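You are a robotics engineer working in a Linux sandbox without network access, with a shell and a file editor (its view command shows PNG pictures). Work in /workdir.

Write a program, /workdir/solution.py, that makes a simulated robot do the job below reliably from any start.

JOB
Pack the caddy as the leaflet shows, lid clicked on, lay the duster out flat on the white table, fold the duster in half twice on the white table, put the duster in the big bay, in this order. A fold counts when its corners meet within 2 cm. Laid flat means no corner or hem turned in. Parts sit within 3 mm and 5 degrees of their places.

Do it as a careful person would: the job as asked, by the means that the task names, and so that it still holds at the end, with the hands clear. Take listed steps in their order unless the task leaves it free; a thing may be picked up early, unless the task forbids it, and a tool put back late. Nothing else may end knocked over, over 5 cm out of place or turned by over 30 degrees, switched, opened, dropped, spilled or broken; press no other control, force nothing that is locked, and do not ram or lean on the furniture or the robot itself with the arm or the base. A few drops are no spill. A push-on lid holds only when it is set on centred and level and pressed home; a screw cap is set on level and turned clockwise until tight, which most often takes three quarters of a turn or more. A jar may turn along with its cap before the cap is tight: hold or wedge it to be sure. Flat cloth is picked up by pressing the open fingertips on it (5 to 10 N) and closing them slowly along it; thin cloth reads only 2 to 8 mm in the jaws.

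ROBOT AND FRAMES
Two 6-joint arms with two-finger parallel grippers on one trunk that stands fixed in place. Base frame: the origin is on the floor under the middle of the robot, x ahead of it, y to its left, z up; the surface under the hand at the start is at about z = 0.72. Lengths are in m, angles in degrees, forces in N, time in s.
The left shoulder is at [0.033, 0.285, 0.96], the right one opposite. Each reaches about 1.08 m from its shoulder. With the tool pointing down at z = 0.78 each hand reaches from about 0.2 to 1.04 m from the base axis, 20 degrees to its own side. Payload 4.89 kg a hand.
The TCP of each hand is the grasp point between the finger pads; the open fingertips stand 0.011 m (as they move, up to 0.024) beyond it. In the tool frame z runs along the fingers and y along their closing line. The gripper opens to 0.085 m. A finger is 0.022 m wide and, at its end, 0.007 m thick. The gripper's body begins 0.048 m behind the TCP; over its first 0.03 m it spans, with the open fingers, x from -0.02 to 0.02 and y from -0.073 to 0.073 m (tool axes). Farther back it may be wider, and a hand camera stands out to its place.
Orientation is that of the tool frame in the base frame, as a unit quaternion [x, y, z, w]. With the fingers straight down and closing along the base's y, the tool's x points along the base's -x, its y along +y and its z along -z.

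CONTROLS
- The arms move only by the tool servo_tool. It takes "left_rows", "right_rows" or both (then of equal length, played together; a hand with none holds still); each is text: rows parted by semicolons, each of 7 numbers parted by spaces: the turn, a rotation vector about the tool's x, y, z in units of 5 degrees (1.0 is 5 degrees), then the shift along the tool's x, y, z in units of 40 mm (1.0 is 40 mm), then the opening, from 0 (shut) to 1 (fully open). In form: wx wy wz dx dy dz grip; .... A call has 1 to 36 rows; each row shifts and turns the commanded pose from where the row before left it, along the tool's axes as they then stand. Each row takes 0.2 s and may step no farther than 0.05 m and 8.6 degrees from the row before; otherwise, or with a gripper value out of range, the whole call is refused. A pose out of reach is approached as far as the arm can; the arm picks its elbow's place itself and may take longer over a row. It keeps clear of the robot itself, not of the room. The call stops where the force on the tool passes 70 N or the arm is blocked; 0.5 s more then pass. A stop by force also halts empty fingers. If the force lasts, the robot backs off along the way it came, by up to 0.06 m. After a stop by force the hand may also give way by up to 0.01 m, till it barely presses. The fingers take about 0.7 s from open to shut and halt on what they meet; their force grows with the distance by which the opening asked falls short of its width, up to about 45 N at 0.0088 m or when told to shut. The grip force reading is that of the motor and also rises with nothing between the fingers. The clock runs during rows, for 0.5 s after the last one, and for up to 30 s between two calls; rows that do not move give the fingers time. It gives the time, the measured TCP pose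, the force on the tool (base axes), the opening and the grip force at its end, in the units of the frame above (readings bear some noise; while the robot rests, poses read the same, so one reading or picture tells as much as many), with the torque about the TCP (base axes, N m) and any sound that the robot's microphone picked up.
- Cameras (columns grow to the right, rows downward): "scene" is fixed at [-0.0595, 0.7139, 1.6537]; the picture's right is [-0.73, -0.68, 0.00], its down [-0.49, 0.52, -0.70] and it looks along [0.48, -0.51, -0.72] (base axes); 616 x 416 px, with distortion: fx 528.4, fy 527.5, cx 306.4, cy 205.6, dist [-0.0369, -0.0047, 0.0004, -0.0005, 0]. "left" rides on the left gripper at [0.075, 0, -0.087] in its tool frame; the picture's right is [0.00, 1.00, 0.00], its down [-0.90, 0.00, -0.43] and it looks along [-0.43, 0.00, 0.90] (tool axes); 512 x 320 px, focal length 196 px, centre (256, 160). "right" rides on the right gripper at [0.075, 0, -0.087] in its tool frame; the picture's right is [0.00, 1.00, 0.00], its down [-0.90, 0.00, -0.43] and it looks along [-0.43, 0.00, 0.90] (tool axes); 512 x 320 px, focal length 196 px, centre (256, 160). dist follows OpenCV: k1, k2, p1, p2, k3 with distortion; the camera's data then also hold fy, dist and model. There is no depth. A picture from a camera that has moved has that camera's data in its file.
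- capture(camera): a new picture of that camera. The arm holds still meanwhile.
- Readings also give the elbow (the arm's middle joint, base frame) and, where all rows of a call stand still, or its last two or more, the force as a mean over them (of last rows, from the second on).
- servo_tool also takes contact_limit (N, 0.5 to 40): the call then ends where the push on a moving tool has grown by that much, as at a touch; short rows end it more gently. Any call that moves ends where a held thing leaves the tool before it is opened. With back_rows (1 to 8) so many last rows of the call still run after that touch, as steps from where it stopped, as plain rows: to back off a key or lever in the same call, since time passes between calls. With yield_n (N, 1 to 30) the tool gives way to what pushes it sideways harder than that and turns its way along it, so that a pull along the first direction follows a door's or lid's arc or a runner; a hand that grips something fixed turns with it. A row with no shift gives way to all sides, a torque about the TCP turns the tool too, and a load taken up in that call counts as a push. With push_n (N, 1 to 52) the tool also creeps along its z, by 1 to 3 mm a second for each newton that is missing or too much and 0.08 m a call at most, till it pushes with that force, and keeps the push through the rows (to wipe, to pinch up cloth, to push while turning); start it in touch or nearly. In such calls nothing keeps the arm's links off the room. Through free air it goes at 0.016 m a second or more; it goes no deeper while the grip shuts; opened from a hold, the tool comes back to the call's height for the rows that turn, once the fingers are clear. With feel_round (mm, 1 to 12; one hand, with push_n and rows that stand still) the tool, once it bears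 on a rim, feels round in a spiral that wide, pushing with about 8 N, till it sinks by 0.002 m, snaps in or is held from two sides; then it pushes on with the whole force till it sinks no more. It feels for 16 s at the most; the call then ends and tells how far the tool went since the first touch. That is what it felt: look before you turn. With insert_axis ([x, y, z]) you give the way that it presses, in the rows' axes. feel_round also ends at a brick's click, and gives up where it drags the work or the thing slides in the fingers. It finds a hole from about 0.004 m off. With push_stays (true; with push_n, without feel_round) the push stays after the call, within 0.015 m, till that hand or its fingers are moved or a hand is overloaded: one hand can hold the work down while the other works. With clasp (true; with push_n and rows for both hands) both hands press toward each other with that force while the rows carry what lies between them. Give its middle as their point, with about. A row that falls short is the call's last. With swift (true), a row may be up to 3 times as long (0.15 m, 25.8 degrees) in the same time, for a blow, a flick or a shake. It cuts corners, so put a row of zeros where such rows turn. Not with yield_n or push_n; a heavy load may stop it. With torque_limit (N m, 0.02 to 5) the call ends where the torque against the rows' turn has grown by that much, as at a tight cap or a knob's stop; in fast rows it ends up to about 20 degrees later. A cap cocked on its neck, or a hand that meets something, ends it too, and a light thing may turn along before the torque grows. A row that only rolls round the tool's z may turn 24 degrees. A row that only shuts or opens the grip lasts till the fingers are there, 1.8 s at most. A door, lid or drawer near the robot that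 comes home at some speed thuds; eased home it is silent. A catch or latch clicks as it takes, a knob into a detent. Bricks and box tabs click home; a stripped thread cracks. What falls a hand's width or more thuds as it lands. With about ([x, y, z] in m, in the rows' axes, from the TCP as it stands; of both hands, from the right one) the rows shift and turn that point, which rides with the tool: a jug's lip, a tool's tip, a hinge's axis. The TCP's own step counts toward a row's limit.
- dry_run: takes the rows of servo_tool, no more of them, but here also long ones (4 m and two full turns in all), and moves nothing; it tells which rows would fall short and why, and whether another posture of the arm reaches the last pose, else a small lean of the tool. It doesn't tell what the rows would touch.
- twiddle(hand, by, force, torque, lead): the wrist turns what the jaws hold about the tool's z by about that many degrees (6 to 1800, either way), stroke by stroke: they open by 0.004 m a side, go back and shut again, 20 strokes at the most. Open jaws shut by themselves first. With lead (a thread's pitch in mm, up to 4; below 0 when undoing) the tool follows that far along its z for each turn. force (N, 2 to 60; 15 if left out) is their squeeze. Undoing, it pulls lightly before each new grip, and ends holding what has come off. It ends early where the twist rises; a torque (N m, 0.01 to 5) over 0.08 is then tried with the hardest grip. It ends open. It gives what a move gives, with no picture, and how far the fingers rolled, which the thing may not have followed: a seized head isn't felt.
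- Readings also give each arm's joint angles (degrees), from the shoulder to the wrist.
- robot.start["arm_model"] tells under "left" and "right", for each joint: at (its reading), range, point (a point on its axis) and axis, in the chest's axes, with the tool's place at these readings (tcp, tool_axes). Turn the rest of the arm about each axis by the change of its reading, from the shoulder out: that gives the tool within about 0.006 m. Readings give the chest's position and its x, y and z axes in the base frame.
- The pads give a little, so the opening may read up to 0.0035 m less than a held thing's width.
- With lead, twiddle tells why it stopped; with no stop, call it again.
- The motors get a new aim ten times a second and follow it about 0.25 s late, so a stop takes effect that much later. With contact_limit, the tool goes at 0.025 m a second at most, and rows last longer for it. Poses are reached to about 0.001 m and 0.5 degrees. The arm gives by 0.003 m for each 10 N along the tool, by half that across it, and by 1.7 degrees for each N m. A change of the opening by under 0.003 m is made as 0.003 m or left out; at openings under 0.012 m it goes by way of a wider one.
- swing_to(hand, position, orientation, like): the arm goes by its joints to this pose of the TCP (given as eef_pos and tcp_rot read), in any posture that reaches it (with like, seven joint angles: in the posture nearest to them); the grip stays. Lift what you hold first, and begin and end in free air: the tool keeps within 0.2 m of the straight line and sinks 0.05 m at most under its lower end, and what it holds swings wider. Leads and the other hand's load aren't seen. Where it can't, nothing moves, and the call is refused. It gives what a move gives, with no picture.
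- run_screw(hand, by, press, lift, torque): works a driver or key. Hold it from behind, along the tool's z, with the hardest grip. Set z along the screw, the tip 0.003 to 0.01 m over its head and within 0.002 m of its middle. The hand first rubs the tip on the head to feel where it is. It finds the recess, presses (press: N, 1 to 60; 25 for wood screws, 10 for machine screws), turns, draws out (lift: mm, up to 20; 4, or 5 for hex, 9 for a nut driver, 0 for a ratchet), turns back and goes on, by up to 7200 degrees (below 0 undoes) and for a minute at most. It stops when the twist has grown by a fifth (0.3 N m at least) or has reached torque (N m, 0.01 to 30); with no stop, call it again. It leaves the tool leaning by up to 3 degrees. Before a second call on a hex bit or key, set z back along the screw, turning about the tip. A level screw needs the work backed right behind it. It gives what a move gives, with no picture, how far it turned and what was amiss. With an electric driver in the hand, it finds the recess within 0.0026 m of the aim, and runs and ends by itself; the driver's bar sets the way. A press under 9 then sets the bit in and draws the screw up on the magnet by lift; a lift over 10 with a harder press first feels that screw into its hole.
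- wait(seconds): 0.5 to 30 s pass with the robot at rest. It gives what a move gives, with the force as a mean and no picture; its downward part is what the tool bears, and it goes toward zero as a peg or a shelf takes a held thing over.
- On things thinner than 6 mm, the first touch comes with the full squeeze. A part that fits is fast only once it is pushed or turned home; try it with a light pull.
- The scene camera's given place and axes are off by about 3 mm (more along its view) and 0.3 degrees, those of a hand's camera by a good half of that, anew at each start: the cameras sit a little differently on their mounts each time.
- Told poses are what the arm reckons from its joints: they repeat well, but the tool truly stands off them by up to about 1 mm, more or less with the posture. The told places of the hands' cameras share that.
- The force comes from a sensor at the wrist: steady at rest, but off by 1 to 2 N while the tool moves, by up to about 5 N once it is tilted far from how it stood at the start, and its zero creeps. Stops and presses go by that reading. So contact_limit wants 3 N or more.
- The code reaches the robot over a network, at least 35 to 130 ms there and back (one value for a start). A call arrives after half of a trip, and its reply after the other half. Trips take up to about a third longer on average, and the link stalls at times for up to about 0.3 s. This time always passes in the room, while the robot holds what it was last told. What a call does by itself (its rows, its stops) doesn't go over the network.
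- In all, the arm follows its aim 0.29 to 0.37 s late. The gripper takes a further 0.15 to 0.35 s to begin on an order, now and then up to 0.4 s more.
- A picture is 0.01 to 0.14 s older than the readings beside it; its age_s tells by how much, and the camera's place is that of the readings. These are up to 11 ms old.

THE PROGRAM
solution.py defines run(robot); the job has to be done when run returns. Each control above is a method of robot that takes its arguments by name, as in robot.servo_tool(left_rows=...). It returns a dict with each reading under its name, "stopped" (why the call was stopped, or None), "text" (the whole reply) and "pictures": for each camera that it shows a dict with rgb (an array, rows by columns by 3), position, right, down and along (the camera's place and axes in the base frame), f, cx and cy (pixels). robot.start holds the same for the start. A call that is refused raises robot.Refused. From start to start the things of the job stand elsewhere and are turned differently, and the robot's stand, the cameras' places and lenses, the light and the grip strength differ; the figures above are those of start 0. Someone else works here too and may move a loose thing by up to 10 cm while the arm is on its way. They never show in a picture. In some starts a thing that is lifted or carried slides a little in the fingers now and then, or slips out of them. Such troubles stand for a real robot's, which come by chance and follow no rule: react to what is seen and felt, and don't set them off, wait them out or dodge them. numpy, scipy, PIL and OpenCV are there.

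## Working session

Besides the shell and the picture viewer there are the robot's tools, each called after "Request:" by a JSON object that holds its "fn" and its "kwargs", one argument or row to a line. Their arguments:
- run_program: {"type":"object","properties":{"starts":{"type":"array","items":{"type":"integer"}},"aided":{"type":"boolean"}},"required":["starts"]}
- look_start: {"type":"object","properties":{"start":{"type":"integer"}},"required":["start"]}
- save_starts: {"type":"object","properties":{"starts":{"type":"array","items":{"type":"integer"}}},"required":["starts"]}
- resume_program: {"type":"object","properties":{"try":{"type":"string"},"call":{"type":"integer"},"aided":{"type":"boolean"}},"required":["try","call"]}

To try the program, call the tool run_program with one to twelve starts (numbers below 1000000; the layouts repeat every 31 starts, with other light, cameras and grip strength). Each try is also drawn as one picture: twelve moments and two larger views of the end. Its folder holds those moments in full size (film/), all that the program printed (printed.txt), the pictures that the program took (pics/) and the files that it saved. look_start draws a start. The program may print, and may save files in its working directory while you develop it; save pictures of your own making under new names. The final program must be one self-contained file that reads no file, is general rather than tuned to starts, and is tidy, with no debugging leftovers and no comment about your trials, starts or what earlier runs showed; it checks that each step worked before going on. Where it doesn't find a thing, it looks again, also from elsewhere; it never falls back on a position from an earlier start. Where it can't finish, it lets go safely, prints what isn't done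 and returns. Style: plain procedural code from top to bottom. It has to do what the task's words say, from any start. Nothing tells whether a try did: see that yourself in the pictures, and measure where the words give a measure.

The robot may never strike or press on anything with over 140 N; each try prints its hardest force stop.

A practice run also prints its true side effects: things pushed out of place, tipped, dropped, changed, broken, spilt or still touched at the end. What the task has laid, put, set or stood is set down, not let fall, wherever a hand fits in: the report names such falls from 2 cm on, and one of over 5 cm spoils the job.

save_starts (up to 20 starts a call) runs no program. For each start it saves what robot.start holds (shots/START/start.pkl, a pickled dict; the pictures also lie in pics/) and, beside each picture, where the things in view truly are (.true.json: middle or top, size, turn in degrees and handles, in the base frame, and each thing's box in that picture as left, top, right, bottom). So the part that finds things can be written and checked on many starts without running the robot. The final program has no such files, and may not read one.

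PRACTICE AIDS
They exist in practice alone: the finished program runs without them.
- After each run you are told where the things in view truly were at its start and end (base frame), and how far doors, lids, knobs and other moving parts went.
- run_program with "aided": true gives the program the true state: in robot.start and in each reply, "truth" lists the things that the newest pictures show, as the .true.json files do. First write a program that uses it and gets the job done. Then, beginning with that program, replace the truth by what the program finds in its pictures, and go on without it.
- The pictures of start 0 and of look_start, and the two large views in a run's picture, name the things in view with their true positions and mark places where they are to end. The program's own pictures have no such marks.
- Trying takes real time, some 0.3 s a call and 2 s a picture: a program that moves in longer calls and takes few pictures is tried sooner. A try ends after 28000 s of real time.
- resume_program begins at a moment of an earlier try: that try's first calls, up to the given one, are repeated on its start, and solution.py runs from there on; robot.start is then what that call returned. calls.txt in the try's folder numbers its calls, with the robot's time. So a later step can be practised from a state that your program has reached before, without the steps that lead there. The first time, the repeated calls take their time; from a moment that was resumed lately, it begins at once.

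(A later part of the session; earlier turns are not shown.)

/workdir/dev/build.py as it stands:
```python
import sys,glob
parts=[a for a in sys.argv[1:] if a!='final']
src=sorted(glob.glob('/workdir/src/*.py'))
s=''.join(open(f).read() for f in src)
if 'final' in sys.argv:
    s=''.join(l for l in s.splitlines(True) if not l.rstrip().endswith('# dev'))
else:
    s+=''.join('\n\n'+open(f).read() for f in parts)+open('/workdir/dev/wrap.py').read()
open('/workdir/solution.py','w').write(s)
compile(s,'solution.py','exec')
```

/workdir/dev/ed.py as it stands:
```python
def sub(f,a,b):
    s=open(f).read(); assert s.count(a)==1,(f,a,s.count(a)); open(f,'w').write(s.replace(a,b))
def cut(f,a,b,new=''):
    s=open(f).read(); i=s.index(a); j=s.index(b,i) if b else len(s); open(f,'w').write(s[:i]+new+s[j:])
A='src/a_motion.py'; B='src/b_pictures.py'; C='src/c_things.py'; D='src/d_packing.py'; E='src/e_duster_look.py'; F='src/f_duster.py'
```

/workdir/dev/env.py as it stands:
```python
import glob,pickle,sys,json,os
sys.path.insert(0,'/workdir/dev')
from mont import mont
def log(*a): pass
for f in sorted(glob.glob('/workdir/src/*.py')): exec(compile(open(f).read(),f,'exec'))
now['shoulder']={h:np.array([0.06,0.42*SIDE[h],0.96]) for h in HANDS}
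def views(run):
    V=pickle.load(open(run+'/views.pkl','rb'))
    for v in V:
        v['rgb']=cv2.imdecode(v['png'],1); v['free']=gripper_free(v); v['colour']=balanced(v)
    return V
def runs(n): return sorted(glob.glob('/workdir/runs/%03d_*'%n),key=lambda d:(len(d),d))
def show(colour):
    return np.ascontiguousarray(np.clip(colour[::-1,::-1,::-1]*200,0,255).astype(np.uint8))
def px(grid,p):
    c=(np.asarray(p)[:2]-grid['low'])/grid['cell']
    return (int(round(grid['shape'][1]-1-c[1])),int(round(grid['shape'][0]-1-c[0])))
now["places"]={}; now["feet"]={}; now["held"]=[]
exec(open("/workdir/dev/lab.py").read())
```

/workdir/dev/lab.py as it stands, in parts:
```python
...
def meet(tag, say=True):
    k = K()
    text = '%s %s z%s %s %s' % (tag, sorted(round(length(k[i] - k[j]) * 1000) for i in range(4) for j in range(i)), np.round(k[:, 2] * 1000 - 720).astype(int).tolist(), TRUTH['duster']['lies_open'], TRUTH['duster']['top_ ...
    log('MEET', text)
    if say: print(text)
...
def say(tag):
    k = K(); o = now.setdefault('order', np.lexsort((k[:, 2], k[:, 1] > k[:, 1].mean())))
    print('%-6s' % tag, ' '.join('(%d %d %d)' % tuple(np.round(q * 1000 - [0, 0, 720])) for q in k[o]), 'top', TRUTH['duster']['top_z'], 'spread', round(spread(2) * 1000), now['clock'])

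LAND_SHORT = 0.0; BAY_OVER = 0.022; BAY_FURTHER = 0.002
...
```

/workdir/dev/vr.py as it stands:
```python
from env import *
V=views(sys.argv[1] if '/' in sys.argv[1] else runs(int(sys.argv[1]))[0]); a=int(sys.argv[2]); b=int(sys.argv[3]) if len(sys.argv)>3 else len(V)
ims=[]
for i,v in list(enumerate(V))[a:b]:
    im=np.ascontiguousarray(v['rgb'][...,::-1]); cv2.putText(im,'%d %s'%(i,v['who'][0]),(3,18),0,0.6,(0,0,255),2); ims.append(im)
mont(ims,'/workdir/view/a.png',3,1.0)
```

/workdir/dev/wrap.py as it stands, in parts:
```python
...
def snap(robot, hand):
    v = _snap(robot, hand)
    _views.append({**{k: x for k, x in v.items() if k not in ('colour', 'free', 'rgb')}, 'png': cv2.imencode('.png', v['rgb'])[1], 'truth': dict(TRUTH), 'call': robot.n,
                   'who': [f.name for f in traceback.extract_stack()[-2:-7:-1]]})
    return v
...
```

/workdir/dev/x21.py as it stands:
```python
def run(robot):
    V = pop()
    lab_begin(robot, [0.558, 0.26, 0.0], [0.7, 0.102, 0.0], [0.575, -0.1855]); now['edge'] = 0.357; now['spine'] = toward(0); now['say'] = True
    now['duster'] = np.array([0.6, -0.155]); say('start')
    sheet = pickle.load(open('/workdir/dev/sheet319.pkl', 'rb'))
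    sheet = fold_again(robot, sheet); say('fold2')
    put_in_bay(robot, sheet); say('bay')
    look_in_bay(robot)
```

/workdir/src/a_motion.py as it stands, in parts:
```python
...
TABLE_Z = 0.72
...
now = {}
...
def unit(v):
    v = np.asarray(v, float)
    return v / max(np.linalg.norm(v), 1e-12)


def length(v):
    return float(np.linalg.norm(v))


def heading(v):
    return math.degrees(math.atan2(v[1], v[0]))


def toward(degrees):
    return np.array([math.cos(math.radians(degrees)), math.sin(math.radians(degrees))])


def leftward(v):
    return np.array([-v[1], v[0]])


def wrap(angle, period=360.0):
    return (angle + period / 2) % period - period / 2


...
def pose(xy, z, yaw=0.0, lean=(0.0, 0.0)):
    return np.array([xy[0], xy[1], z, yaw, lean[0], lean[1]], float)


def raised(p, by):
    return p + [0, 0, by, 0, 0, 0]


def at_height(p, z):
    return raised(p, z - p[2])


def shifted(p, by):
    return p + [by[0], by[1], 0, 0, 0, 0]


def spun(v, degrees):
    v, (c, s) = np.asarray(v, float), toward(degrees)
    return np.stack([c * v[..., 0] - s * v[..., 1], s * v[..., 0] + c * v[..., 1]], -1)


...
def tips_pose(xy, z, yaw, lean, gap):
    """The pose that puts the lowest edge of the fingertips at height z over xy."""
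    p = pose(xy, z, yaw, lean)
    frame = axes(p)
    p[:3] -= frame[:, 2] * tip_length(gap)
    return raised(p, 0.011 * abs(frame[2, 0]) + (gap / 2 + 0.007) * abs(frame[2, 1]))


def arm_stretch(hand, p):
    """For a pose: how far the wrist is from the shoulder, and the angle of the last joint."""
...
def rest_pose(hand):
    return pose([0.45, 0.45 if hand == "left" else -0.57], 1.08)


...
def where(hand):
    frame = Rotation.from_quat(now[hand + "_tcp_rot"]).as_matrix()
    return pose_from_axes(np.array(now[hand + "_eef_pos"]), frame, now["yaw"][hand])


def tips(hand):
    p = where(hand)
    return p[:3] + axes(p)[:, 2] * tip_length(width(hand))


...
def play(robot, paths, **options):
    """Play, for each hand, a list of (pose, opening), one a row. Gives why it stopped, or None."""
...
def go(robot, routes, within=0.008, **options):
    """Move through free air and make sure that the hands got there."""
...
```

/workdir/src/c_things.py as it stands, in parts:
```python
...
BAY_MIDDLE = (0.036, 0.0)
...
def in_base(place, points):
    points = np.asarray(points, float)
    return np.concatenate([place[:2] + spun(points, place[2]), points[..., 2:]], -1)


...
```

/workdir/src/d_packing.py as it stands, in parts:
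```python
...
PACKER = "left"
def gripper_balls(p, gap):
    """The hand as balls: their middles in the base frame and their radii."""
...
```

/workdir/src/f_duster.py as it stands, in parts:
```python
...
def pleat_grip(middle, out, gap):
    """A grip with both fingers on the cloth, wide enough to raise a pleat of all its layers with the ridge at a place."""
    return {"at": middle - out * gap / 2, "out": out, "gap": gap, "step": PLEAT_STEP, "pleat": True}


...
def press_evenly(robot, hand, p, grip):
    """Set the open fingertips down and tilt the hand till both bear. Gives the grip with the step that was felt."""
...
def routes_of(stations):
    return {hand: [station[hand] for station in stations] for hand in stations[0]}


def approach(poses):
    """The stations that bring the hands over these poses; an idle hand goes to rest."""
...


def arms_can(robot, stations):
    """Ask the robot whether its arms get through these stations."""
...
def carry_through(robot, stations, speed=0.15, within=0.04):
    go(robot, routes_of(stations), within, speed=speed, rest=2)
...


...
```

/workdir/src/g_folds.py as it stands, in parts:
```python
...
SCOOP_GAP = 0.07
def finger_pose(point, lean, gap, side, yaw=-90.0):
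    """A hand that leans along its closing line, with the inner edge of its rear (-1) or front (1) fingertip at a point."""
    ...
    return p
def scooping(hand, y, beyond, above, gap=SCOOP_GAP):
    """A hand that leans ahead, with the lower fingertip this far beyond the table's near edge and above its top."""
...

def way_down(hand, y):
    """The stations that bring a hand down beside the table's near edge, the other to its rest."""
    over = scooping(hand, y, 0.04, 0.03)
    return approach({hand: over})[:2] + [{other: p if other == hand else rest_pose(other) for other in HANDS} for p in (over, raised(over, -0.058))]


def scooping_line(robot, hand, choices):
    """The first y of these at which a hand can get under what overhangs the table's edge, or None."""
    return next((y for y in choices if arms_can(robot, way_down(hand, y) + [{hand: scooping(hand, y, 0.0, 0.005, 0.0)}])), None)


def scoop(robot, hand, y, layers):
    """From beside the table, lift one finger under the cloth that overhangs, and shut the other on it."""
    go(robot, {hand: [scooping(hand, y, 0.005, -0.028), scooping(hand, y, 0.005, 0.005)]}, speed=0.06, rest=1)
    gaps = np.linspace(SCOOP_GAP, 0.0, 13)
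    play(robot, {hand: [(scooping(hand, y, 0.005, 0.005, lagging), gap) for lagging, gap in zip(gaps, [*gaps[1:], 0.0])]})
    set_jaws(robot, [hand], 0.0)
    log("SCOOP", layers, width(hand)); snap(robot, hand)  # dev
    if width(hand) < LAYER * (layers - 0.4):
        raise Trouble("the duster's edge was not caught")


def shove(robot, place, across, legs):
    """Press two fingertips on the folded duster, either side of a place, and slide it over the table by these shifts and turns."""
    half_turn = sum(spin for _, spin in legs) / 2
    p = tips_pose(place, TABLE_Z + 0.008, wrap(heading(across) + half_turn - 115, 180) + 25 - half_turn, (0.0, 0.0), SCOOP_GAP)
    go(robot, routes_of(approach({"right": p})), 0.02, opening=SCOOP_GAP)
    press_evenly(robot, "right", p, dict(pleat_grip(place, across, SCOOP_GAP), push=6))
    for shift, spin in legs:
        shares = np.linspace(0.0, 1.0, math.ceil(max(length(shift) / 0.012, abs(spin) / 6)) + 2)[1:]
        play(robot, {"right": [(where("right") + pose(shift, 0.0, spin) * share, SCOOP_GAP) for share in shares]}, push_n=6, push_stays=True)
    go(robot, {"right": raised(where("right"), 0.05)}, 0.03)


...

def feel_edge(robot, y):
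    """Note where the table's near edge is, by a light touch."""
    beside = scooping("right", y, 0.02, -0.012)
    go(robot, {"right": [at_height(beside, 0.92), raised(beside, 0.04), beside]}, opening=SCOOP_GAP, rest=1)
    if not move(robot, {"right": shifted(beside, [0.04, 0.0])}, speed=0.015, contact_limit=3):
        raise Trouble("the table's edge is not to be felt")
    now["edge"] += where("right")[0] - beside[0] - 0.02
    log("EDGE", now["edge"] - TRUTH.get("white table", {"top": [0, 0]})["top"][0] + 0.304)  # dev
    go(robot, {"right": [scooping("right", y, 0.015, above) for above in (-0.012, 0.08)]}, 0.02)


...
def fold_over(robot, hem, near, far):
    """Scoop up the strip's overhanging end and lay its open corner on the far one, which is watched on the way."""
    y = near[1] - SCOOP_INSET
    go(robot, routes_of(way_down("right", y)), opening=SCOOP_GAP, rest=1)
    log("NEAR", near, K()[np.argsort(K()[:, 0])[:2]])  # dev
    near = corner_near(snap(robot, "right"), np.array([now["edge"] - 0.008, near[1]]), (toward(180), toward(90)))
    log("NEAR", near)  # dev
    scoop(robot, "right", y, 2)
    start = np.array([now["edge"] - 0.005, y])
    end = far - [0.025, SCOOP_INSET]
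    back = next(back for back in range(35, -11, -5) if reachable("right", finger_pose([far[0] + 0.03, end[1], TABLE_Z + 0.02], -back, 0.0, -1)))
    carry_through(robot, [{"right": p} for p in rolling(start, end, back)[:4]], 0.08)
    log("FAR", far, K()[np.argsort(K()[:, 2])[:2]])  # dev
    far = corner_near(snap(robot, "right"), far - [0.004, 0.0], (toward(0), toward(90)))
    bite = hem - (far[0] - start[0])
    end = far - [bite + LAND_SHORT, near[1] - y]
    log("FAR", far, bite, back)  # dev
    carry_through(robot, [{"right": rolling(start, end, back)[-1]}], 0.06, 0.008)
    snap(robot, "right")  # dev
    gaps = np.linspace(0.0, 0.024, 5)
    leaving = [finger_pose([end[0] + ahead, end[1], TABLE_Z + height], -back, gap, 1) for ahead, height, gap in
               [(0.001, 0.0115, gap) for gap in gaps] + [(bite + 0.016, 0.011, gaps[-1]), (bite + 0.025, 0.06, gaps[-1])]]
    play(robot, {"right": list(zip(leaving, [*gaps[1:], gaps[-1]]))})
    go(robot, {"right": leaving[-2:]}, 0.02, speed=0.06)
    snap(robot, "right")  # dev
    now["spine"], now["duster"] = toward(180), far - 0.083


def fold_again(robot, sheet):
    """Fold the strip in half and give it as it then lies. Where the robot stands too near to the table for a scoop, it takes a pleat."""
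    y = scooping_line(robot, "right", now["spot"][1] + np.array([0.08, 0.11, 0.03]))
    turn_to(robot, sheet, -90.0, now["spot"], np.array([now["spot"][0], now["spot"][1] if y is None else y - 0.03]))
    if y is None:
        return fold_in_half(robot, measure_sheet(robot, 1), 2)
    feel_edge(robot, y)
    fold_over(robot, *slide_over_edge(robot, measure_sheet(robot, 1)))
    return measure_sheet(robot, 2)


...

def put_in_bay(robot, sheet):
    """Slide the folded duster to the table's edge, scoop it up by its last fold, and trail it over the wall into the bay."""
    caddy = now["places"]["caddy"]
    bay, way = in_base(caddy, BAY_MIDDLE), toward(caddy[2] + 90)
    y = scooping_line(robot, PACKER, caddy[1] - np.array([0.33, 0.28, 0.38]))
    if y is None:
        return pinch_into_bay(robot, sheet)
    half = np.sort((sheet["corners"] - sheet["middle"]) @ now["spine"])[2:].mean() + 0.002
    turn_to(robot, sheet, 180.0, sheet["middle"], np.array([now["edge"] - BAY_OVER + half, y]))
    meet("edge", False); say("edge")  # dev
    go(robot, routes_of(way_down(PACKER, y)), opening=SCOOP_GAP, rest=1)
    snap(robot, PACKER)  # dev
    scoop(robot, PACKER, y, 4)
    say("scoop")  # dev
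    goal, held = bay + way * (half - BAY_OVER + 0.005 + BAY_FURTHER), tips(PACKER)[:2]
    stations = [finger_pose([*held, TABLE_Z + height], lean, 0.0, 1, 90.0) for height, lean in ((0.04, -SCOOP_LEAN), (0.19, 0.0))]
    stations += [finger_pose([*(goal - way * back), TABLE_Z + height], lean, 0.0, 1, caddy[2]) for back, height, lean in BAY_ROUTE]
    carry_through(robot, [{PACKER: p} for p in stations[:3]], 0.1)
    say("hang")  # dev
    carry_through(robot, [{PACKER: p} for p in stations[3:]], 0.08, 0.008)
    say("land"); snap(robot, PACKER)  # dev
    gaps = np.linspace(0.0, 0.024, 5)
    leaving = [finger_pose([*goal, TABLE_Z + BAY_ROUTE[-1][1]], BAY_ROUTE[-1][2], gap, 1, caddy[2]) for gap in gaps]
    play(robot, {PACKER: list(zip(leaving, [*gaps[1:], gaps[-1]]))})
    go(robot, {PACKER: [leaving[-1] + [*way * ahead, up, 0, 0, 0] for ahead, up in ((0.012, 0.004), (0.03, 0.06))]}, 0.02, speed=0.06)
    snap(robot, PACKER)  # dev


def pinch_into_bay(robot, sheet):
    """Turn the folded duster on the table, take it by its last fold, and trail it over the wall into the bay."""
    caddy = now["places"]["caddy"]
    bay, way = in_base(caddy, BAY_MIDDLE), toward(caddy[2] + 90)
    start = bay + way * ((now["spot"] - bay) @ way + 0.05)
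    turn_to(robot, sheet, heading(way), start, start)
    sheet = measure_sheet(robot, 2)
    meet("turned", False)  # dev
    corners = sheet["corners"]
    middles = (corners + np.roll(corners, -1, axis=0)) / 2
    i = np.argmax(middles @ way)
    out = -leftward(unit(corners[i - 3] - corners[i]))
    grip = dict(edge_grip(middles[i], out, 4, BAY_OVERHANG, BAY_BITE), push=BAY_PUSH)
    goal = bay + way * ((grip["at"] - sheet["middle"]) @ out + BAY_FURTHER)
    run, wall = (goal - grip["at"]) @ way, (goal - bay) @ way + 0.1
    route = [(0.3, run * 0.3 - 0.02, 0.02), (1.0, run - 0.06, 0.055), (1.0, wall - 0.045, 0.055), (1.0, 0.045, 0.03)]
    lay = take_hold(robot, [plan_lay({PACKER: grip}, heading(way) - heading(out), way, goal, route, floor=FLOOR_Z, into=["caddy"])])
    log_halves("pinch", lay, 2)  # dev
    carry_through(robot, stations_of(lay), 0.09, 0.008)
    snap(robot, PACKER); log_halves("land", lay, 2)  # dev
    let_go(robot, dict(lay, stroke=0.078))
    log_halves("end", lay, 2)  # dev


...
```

View /workdir/view/a.png

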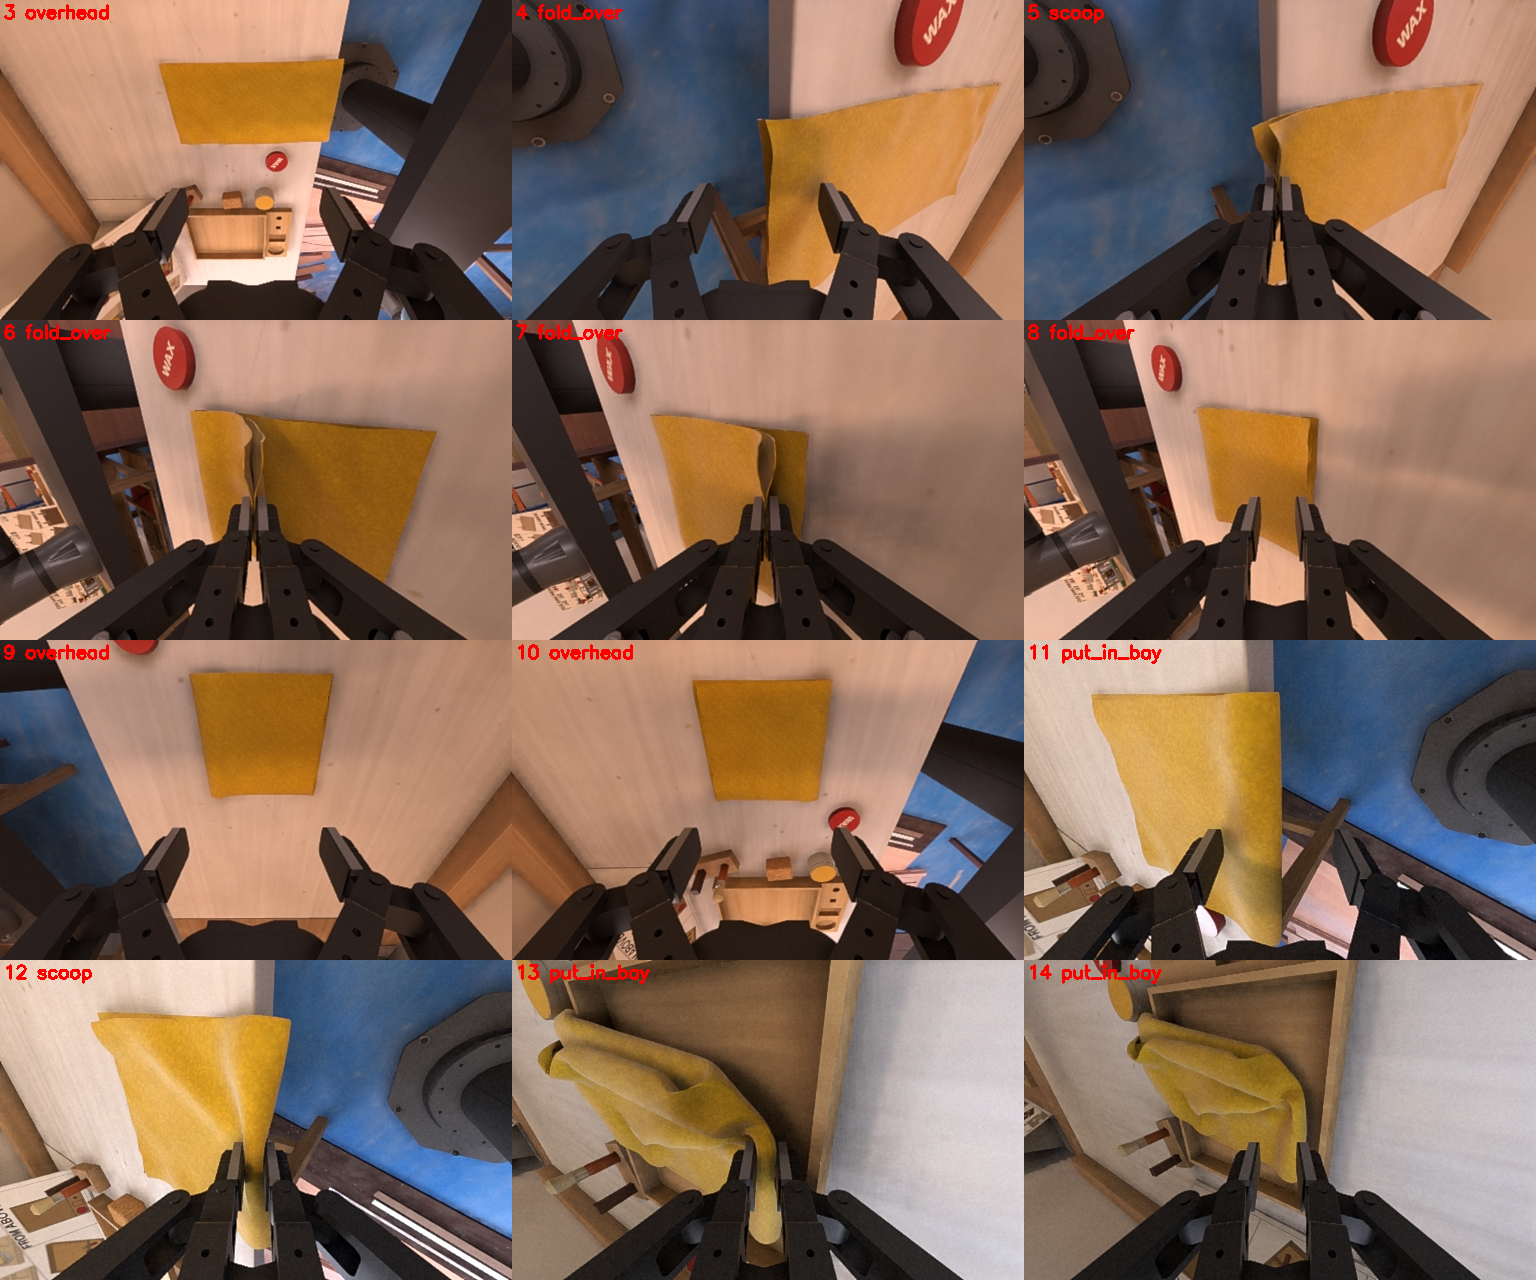

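```bash
cd /workdir; for f in runs/05[0-9]_*/log.txt runs/06[0-6]_*/log.txt; do grep -E "^MEET (fold2|turned|bay)|^HALVES" $f | awk -v f=$f '/MEET (fold2|turned)/{m=$0; n=0} /HALVES/{h[++n]=$0} /MEET bay/{print substr(f,6,13), m; for(i=1;i<=n;i++) print "     ", h[i]; print "     ", $0}'; done | cut -c1-150 | head -70
```

```text
052_start155/ MEET fold2 [2, 28, 38, 39, 39, 41] z[1, 1, 5, 1] 0.23 0.745
      HALVES pinch (-82 68 16) (-81 68 17) (-72 41 1) (-51 56 1)
      HALVES hang (-16 79 83) (-15 80 90) (-3 46 83) (15 46 73)
      HALVES land (-81 70 16) (-74 73 15) (-73 60 7) (-62 23 7)
      HALVES end (-122 69 7) (-116 73 8) (-112 63 7) (-101 34 7)
      MEET bay [7, 11, 12, 31, 41, 42] z[8, 7, 7, 7] 0.22 0.755
053_start155/ MEET fold2 [9, 18, 18, 26, 26, 32] z[1, 3, 1, 1] 0.27 0.737
      HALVES pinch (-80 -92 1) (-74 -60 1) (-69 -67 1) (-63 -85 4)
      HALVES hang (-10 -90 83) (-4 -65 97) (-3 -68 89) (-12 -80 102)
      HALVES land (-85 -92 7) (-73 -67 8) (-76 -69 7) (-69 -81 10)
      HALVES end (-118 -94 7) (-105 -69 8) (-108 -72 7) (-102 -83 9)
      MEET bay [4, 13, 14, 20, 24, 28] z[7, 9, 7, 8] 0.2 0.774
054_start155/ MEET fold2 [9, 12, 12, 13, 20, 24] z[1, 1, 1, 1] 0.27 0.746
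      HALVES pinch (-116 -78 1) (-115 -69 1) (-104 -75 1) (-96 -84 2)
      HALVES hang (-23 -71 78) (-5 -66 79) (-3 -64 74) (-26 -83 107)
      HALVES land (-113 -71 7) (-106 -54 7) (-73 -24 28) (-95 -75 8)
      HALVES end (-112 -72 16) (-109 -61 21) (-75 -27 16) (-86 -81 16)
      MEET bay [12, 28, 31, 48, 55, 58] z[16, 16, 16, 21] 0.25 0.759
055_start155/ MEET fold2 [3, 5, 7, 15, 18, 21] z[1, 2, 1, 1] 0.26 0.735
      HALVES pinch (-115 -75 1) (-111 -72 3) (-109 -74 1) (-95 -82 1)
      HALVES hang (-109 -65 22) (-105 -62 24) (-105 -66 22) (-103 -70 21)
      HALVES land (-120 -69 9) (-119 -63 10) (-117 -69 8) (-117 -73 7)
      HALVES end (-127 -69 9) (-124 -63 10) (-124 -69 8) (-124 -72 7)
      MEET bay [3, 3, 5, 6, 7, 9] z[7, 10, 9, 8] 0.25 0.74
056_start280/ MEET fold2 [3, 7, 9, 29, 34, 37] z[1, 3, 4, 16] 0.26 0.74
      HALVES pinch (-128 -63 3) (-127 -65 4) (-119 -66 1) (-98 -76 18)
      HALVES hang (-114 -71 4) (-109 -71 4) (-117 -68 1) (-86 -84 16)
      HALVES land (-125 -78 19) (-121 -78 18) (-129 -77 23) (-94 -89 23)
      HALVES end (-122 -81 10) (-115 -81 10) (-132 -80 7) (-78 -91 22)
      MEET bay [7, 10, 17, 40, 47, 57] z[7, 10, 10, 22] 0.28 0.749
056_start281/ MEET fold2 [11, 15, 21, 72, 86, 90] z[4, 13, 4, 14] 0.29 0.74
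      HALVES pinch (-118 -33 4) (-113 -30 16) (-109 -46 13) (-73 -105 1)
      HALVES hang (-106 -25 20) (-108 -25 23) (-106 -39 32) (-70 -98 21)
      HALVES land (-116 -31 9) (-116 -29 20) (-113 -46 19) (-85 -99 7)
      HALVES end (-97 -36 9) (-85 -37 23) (-95 -50 19) (-64 -103 8)
      MEET bay [17, 17, 18, 62, 71, 74] z[9, 19, 8, 23] 0.27 0.766
056_start282/ MEET fold2 [26, 39, 41, 80, 92, 103] z[3, 7, 1, 24] 0.3 0.744
      HALVES pinch (-131 -68 9) (-119 -33 3) (-104 -37 24) (-66 -112 1)
      HALVES hang (-115 -69 9) (-96 -35 3) (-95 -43 19) (-59 -108 6)
      HALVES land (-133 -72 12) (-113 -38 9) (-102 -40 32) (-81 -108 13)
      HALVES end (-119 -73 15) (-101 -39 9) (-81 -47 30) (-70 -107 15)
      MEET bay [30, 39, 48, 60, 63, 75] z[9, 15, 15, 30] 0.29 0.758
056_start283/ MEET fold2 [9, 19, 26, 40, 47, 52] z[1, 2, 12, 1] 0.26 0.743
      HALVES pinch (-110 -84 2) (-106 -89 1) (-87 -98 8) (-59 -77 1)
      HALVES hang (-99 -70 28) (-98 -72 28) (-80 -94 27) (-89 -76 25)
      HALVES land (-113 -79 12) (-113 -83 10) (-87 -98 9) (-114 -82 7)
      HALVES end (-109 -80 13) (-110 -84 11) (-76 -100 7) (-111 -84 7)
      MEET bay [4, 5, 7, 38, 38, 39] z[11, 13, 7, 7] 0.26 0.756
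056_start284/ MEET fold2 [18, 25, 36, 74, 76, 85] z[1, 27, 22, 13] 0.28 0.747
      HALVES pinch (-121 -58 23) (-106 -57 13) (-82 -49 25) (-64 -116 1)
      HALVES hang (-105 -54 26) (-94 -57 15) (-77 -54 29) (-77 -97 23)
      HALVES land (-116 -62 32) (-113 -62 20) (-82 -52 30) (-89 -105 7)
      HALVES end (-100 -60 31) (-98 -60 21) (-63 -52 30) (-74 -104 7)
      MEET bay [10, 37, 38, 52, 56, 58] z[7, 30, 31, 21] 0.26 0.754
056_start285/ MEET fold2 [8, 14, 17, 22, 23, 29] z[3, 2, 11, 1] 0.27 0.739
      HALVES pinch (-113 -83 1) (-100 -98 3) (-92 -98 2) (-88 -83 14)
      HALVES hang (-95 -80 2) (-84 -95 4) (-92 -85 5) (-77 -87 18)
      HALVES land (-113 -83 11) (-104 -97 8) (-113 -89 12) (-88 -90 20)
      HALVES end (-109 -84 10) (-101 -98 8) (-110 -90 11) (-79 -91 20)
      MEET bay [6, 12, 16, 26, 32, 32] z[8, 11, 20, 10] 0.26 0.752
056_start287/ MEET fold2 [28, 38, 52, 57, 73, 78] z[1, 1, 1, 8] 0.32 0.737
      HALVES pinch (-143 -84 1) (-113 -109 1) (-100 -56 1) (-74 -49 9)
      HALVES hang (-148 -63 20) (-121 -93 21) (-94 -49 22) (-81 -52 4)
      HALVES land (-142 -72 31) (-124 -100 7) (-105 -55 7) (-102 -55 7)
      HALVES end (-132 -75 7) (-99 -103 7) (-89 -57 8) (-86 -58 7)
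      MEET bay [3, 43, 47, 47, 47, 49] z[8, 7, 7, 7] 0.29 0.753
056_start288/ MEET fold2 [5, 7, 18, 19, 22, 24] z[1, 3, 5, 6] 0.28 0.754
      HALVES pinch (-118 -81 1) (-118 -81 6) (-97 -88 2) (-89 -97 4)
      HALVES hang (-137 -56 1) (-137 -56 7) (-120 -65 7) (-88 -89 27)
      HALVES land (-133 -69 33) (-130 -68 36) (-132 -77 16) (-85 -103 8)
```

```bash
cd /workdir; grep -l "^SHARES" runs/06*/log.txt | head -2; f=$(grep -l "^SHARES" runs/06*/log.txt | head -1); grep -B7 -m2 "^SHARES" $f | grep -v "^   K" | cut -c1-260
```

```text
runs/061_start319/log.txt
runs/062_start319/log.txt
#7 290.8 press_evenly<take_hold {'push_n': 12, 'push_stays': True}  R6[0.5428 -0.1552 0.7439|0.3 10.9 0.6] F[-1.9, -0.3, 10.9] w0.0496 T[-0.04, 0.1, -0.01]
SHARE right 0.0496 0.0001 0.6438 [-2.4, -0.1, 11.1]
#8 293.9 in_turns<pinch<take_hold   L10[0.6620 -0.1377 0.7467|-179.7 -11.0 -0.6] F[-1.2, -3.1, 12.7] w0.0123 T[-0.23, -0.09, -0.03] R10[0.5424 -0.1372 0.7468|0.2 11.5 0.9] F[1.7, -2.1, 9.3] w0.0123 T[0.12, 0.0, 0.04]
SHARE left 0.0123 0.0001 1.2665 [-0.9, -2.9, 12.7]
SHARE right 0.0123 0.0001 -0.108 [1.2, -1.9, 9.5]
SHARES [np.float64(1.27), np.float64(-0.11)]
```

```bash
cd /workdir
python3 - <<'E'
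import sys; sys.path.insert(0,'dev')
from ed import *
G='src/g_folds.py'
cut(G,'def way_down','def scoop(','''def way_down(hand, y):
    """The poses that bring a hand down beside the table's near edge."""
    over = scooping(hand, y, 0.05, 0.03)
    return [at_height(over, 0.92), over, raised(over, -0.068)]


def can_scoop(robot, hand, y, others):
    """Whether a hand can get under what overhangs the table's edge at y, with the other hand at a pose."""
    poses = way_down(hand, y) + [scooping(hand, y, 0.0, 0.005, 0.0)]
    return arms_can(robot, approach(others)[:2] + [{**others, hand: p} for p in poses])


''')
sub(G,'''    go(robot, {hand: [scooping(hand, y, 0.005, -0.028), scooping(hand, y, 0.005, 0.005)]}, speed=0.06, rest=1)
    gaps = np.linspace(SCOOP_GAP, 0.0, 13)
    play(robot, {hand: [(scooping(hand, y, 0.005, 0.005, lagging), gap)''','''    low, beyond, above = SCOOP_PATH[layers]
    go(robot, {hand: [scooping(hand, y, low, -0.03), scooping(hand, y, beyond, above)]}, speed=0.06, rest=1)
    if layers == 4: snap(robot, hand); say("under")  # dev
    gaps = np.linspace(SCOOP_GAP, 0.0, 13)
    play(robot, {hand: [(scooping(hand, y, beyond, above, lagging), gap)''')
cut(G,'def shove','def feel_edge','''def carried(p, pivot, shift, spin):
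    """A pose, turned with the work about a pivot and shifted."""
    return pose(pivot + shift + spun(p[:2] - pivot, spin), p[2], p[3] + spin, spun(p[4:], spin))


def press_and_slide(robot, p, place, legs):
    """Press two fingertips on the folded duster, either side of a place, and slide it over the table by these shifts and turns."""
    go(robot, routes_of(approach({"right": p})), 0.02, opening=SCOOP_GAP)
    press_evenly(robot, "right", p, dict(pleat_grip(place, toward(p[3] + 90), SCOOP_GAP), push=6))
    for shift, spin in legs:
        shares = np.linspace(0.0, 1.0, math.ceil(max(length(shift) / 0.012, abs(spin) / 6)) + 2)[1:]
        path = [(carried(where("right"), tips("right")[:2], np.array(shift) * share, spin * share), SCOOP_GAP) for share in shares]
        play(robot, {"right": path}, push_n=6, push_stays=True)


def shove(robot, place, across, legs):
    half_turn = sum(spin for _, spin in legs) / 2
    yaw = wrap(heading(across) + half_turn - 115, 180) + 25 - half_turn
    press_and_slide(robot, tips_pose(place, TABLE_Z + 0.008, yaw, (0.0, 0.0), SCOOP_GAP), place, legs)
    go(robot, {"right": raised(where("right"), 0.05)}, 0.03)


def last_fold(sheet):
    """The middle of the sheet's last fold, and the way that it faces."""
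    sides = np.roll(sheet["corners"], -1, axis=0) - sheet["corners"]
    i = np.argmin([leftward(unit(side)) @ now["spine"] for side in sides])
    return sheet["corners"][i] + sides[i] / 2, -leftward(unit(sides[i] - sides[i - 2]))


def turn_to(robot, sheet, facing, pivot, middle):
    """Slide the folded duster to a pivot, turn it there till its last fold faces a heading, and slide its middle to a place."""
    out = last_fold(sheet)[1]
    legs = [(pivot - sheet["middle"], 0.0), (np.zeros(2), wrap(facing - heading(out)) * 1.04), (middle - pivot, 0.0)]
    shove(robot, sheet["middle"], leftward(out), legs)
    now["spine"], now["duster"] = toward(facing), middle


''')
sub(G,'''    go(robot, routes_of(way_down("right", y)), opening=SCOOP_GAP, rest=1)
''','''    go(robot, {"right": way_down("right", y)}, opening=SCOOP_GAP, rest=1)
''')
sub(G,'''    y = scooping_line(robot, "right", now["spot"][1] + np.array([0.08, 0.11, 0.03]))
''','''    y = next((y for y in now["spot"][1] + np.array([0.08, 0.11, 0.03]) if can_scoop(robot, "right", y, {})), None)
''')
cut(G,'def put_in_bay','def pinch_into_bay','''def pinning(spine, out):
    """The pose and the place at which the right hand pins the folded duster, far from its last fold and leaning away from it."""
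    place = spine - out * PIN_BACK
    return tips_pose(place, TABLE_Z + 0.008, heading(out) % 360, out * PIN_LEAN, SCOOP_GAP), place


def put_in_bay(robot, sheet):
    """Slide the folded duster to the table's edge and scoop up its last fold; take it round with both hands, and trail it into the bay."""
    caddy = now["places"]["caddy"]
    bay, way = in_base(caddy, BAY_MIDDLE), toward(caddy[2] + 90)
    spines = [np.array([now["edge"] - BAY_OVER, caddy[1] - aside]) for aside in (0.33, 0.28, 0.38)]
    spine = next((spine for spine in spines if can_scoop(robot, PACKER, spine[1], {"right": pinning(spine, toward(180))[0]})), None)
    if spine is None:
        return pinch_into_bay(robot, sheet)
    fold, out = last_fold(sheet)
    p, place = pinning(fold + out * 0.002, out)
    press_and_slide(robot, p, place, [(pinning(spine, toward(180))[1] - place, 180 - p[3])])
    meet("edge", False); say("edge")  # dev
    go(robot, {PACKER: way_down(PACKER, spine[1])}, opening=SCOOP_GAP, rest=1)
    snap(robot, PACKER)  # dev
    scoop(robot, PACKER, spine[1], 4)
    say("scoop")  # dev
    middle, spin = spine + [0.083, 0.0], caddy[2] - 90
    shift = bay - way * 0.39 - middle
    legs = [([0.0, 0.0], 0.0), ([0.06, 0.0], 0.0)] + [(np.array([0.06, 0.0]) * (1 - share) + shift * share, spin * share) for share in np.linspace(0.1, 1.0, 10)]
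    starts = {PACKER: raised(where(PACKER), TABLE_Z + 0.013 - tips(PACKER)[2]), "right": where("right")}
    carry = {hand: [carried(p, middle, *leg) for leg in legs] for hand, p in starts.items()}
    go(robot, carry, 0.01, speed=0.06, rest=1)
    say("ferry"); snap(robot, PACKER)  # dev
    go(robot, {"right": [raised(where("right"), 0.06), rest_pose("right")]}, 0.03)
    goal = bay + way * (0.083 - BAY_OVER + BAY_FURTHER)
    stations = [finger_pose([*(goal - way * back), TABLE_Z + height], lean, 0.0, 1, caddy[2]) for back, height, lean in BAY_ROUTE]
    carry_through(robot, [{PACKER: p} for p in stations], 0.08, 0.008)
    say("land"); snap(robot, PACKER)  # dev
    gaps = np.linspace(0.0, 0.024, 5)
    leaving = [finger_pose([*goal, TABLE_Z + BAY_ROUTE[-1][1]], BAY_ROUTE[-1][2], gap, 1, caddy[2]) for gap in gaps]
    play(robot, {PACKER: list(zip(leaving, [*gaps[1:], gaps[-1]]))})
    go(robot, {PACKER: [leaving[-1] + [*way * ahead, up, 0, 0, 0] for ahead, up in ((0.015, 0.004), (0.035, 0.06))]}, 0.02, speed=0.06)
    snap(robot, PACKER)  # dev


''')
s=open('dev/lab.py').read()
s+='''
BAY_OVER = 0.034; BAY_FURTHER = 0.006; PIN_BACK = 0.135; PIN_LEAN = 12.0; SCOOP_PATH = {2: (0.005, 0.005, 0.005), 4: (0.014, 0.002, 0.01)}
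BAY_ROUTE = ((0.33, 0.04, -30.0), (0.29, 0.05, -30.0), (0.14, 0.05, -30.0), (0.05, 0.03, -30.0), (0.0, 0.014, -30.0))
'''
open('dev/lab.py','w').write(s)
E
cd dev; cat > t.py <<'E'
from env import *
now['edge']=0.357
for gap in (0.07,0.055):
  for back,lean in ((0.135,12),(0.135,18),(0.125,15)):
    PIN_BACK,PIN_LEAN=back,lean
    R=pinning(np.array([now['edge']-BAY_OVER,0]),toward(180))[0]
    for L in (scooping('left',0,0.002,0.01,gap),):
        (l,lr),(r,rr)=gripper_balls(L,gap),gripper_balls(R,0.07)
        print(gap,back,lean,round((np.linalg.norm(l[:,None]-r,axis=2)-lr[:,None]-rr).min(),3), np.round(arm_stretch('right',R),2))
E
python3 t.py; cd ..; python3 dev/build.py dev/lab.py dev/x21.py; ls runs/070_start319; grep -n "" runs/070_start319/calls.txt | sed -n '183,192p' | cut -c1-120; grep -E "^#(38|39|4[0-5]) " runs/070_start319/log.txt | cut -c1-120
```

```text
0.07 0.135 12 0.03 [  0.51 150.18]
0.07 0.135 18 0.03 [  0.51 150.18]
0.07 0.125 15 0.03 [  0.51 150.18]
0.055 0.135 12 0.041 [  0.51 150.18]
0.055 0.135 18 0.041 [  0.51 150.18]
0.055 0.125 15 0.041 [  0.51 150.18]
calls.txt
film
film.png
log.txt
pics
printed.txt
solution.py
views.pkl
183:183 356.3 s capture
184:184 359.0 s servo_tool
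185:185 359.1 s capture
186:186 365.4 s servo_tool
187:187 365.4 s capture
188:188 365.6 s dry_run
189:189 369.5 s servo_tool
190:190 370.8 s servo_tool
191:191 372.7 s servo_tool
192:192 373.7 s servo_tool
#38 capture 8 right fold_over<fold_again [[0.675, -0.049, 0.728], [0.678, -0.049, 0.721], [0.676, -0.048, 0.721], [0.674
#39 359.0 overhead<look_at_duster   L10[0.4509 0.4505 1.0802|-0.2 0.3 -0.2] F[-0.8, 0.7, -0.2] w0.0851 R10[0.5841 -0.136
#40 capture 9 right overhead<look_at_duster<measure_sheet [[0.675, -0.049, 0.728], [0.678, -0.049, 0.721], [0.676, -0.04
#41 365.4 overhead<look_at_duster   L27[0.4509 0.4504 1.0802|0.3 0.1 0.2] F[-0.2, 0.6, -0.6] w0.0851 R27[0.5925 -0.1318 
#42 capture 10 right overhead<look_at_duster<measure_sheet [[0.675, -0.049, 0.728], [0.678, -0.049, 0.721], [0.676, -0.0
#43 dry every row is in reach
#44 369.5 shove<turn_to   L16[0.4501 0.4498 1.0803|0.0 -0.2 0.0] F[-0.2, 0.9, -0.5] w0.0703 R16[0.5940 -0.1303 0.7944|1.
#45 370.8 press_evenly<shove   R3[0.5948 -0.1318 0.7450|1.4 0.1 0.3] F[0.5, -0.3, -0.2] w0.0700 T[0.03, 0.1, 0.03]
```

```bash
cd /workdir; echo "LAND_SHORT=0.0" > dev/queue.txt
```

```text
(no output)
```

Request:
{"fn": "resume_program", "kwargs": {
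  "try": "057_start319",
  "call": 145,
  "aided": true
}}

```text
start 319: the program ran to its end; ended at 344 s after 30 calls; force stops 0; side effects: none; picture: runs/071_start319/film.png
truly, at the start (base frame, m): little wax tin middle [0.486, 0.102, 0.736], turned -165.0 degrees; cork block middle [0.57, 0.108, 0.735], turned -82.0 degrees; dark filler stick middle [0.724, 0.11, 0.755], turned -72.0 degrees; wax brush middle [0.676, 0.094, 0.767], turned -72.0 degrees; red wax lid middle [0.455, -0.005, 0.725], turned 49.0 degrees; duster middle [0.515, -0.21, 0.745], its own corners [[0.58, -0.203, 0.721], [0.567, -0.315, 0.721], [0.559, -0.193, 0.783], [0.431, -0.117, 0.721]], 23% lying open; white table top [0.667, -0.01, 0.72], turned -90.0 degrees; big bay top [0.594, 0.26, 0.725], turned -90.0 degrees; caddy leaflet middle [0.873, 0.328, 0.853], turned -89.0 degrees; polishing caddy middle [0.558, 0.26, 0.734], turned -90.0 degrees; brush holder middle [0.7, 0.102, 0.73], turned -72.0 degrees
truly, at the end (base frame, m): little wax tin middle [0.486, 0.102, 0.736], turned -165.0 degrees; cork block middle [0.57, 0.108, 0.735], turned -82.0 degrees; dark filler stick middle [0.724, 0.11, 0.755], turned -72.0 degrees; wax brush middle [0.676, 0.094, 0.767], turned -72.0 degrees; red wax lid middle [0.459, -0.004, 0.725], turned 54.0 degrees; duster middle [0.516, -0.131, 0.722], its own corners [[0.364, -0.052, 0.722], [0.676, -0.05, 0.722], [0.677, -0.049, 0.721], [0.36, -0.053, 0.721]], 50% lying open; white table top [0.667, -0.01, 0.72], turned -90.0 degrees; big bay top [0.594, 0.26, 0.725], turned -90.0 degrees; polishing caddy middle [0.558, 0.26, 0.734], turned -90.0 degrees; brush holder middle [0.7, 0.102, 0.73], turned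 -72.0 degrees
LAND_SHORT=0.0
start  (521 -322 1) (523 -326 1) (521 12 1) (522 11 2) top 0.728 spread 338 275.0
<run_path>.Trouble: the duster's edge was not caught
```

```bash
cd /workdir; tail -24 runs/071_start319/log.txt | cut -c1-220; echo; grep -E -A1 "scoop<fold_over|fold_over<fold_again  " runs/070_start319/log.txt | head -12 | cut -c1-220; cd dev; python3 vr.py 71 3
```

```text
#27 339.3 scoop<fold_over   R9[0.3764 -0.1071 0.7533|-90.1 29.5 -0.2] F[0.3, 0.0, -0.9] w0.0703
   K [[364, -52, 722], [676, -50, 722], [677, -49, 721], [360, -53, 721]]
#28 342.6 scoop<fold_over<fold_again   R13[0.3424 -0.1077 0.7465|-89.7 29.9 0.3] F[0.5, 0.2, -0.2] w0.0000
   K [[364, -52, 722], [676, -50, 722], [677, -49, 721], [360, -53, 721]]
#29 343.5 set_jaws<scoop<fold_over<fold_again   R1[0.3424 -0.1076 0.7464|-89.7 29.8 0.4] F[0.7, 0.3, 0.1] w0.0000
   K [[364, -52, 722], [676, -50, 722], [677, -49, 721], [360, -53, 721]]
SCOOP 2 0.0
#30 capture 5 right scoop<fold_over<fold_again [[0.364, -0.052, 0.722], [0.676, -0.05, 0.722], [0.677, -0.049, 0.721], [0.36, -0.053, 0.721]] 0.5 0.742
Traceback (most recent call last):
  File "solution.py", line 2408, in run
    _run(Logged(robot))
    ~~~~^^^^^^^^^^^^^^^
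  File "solution.py", line 2348, in run
    sheet = fold_again(robot, sheet); say('fold2')
  File "solution.py", line 2177, in fold_again
    fold_over(robot, *slide_over_edge(robot, measure_sheet(robot, 1)))
    ~~~~~~~~~^^^^^^^^^^^^^^^^^^^^^^^^^^^^^^^^^^^^^^^^^^^^^^^^^^^^^^^^^
  File "solution.py", line 2149, in fold_over
    scoop(robot, "right", y, 2)
    ~~~~~^^^^^^^^^^^^^^^^^^^^^^
  File "solution.py", line 2053, in scoop
    raise Trouble("the duster's edge was not caught")
<run_path>.Trouble: the duster's edge was not caught


#26 337.5 fold_over<fold_again   L32[0.4493 0.4493 1.0801|-0.2 -0.3 0.0] F[-0.2, 0.7, -0.7] w0.0703 R32[0.3400 -0.1068 0.7244|-90.2 29.5 -0.0] F[0.9, 0.2, -0.2] w0.0703
   K [[344, -55, 719], [677, -51, 722], [678, -50, 721], [344, -57, 709]]
--
#28 339.9 scoop<fold_over   R8[0.3770 -0.1073 0.7568|-90.3 30.3 -0.1] F[0.3, 0.2, -0.5] w0.0703
   K [[345, -56, 730], [677, -51, 722], [678, -50, 721], [341, -60, 724]]
#29 343.2 scoop<fold_over<fold_again   R13[0.3431 -0.1074 0.7456|-89.7 30.3 0.1] F[0.8, 0.3, 0.0] w0.0020
   K [[341, -57, 740], [672, -50, 722], [674, -49, 721], [335, -60, 732]]
#30 344.1 set_jaws<scoop<fold_over<fold_again   R1[0.3432 -0.1074 0.7457|-89.7 30.3 0.1] F[0.8, 0.2, -0.1] w0.0020
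   K [[341, -57, 740], [673, -50, 722], [674, -49, 721], [336, -60, 732]]
--
#31 capture 5 right scoop<fold_over<fold_again [[0.341, -0.057, 0.74], [0.673, -0.05, 0.722], [0.674, -0.049, 0.721], [0.336, -0.06, 0.732]] 0.5 0.742
#32 349.3 carry_through<fold_over   R22[0.6016 -0.1037 0.7886|-89.8 -35.2 -0.1] F[1.2, -0.8, -0.5] w0.0020
```

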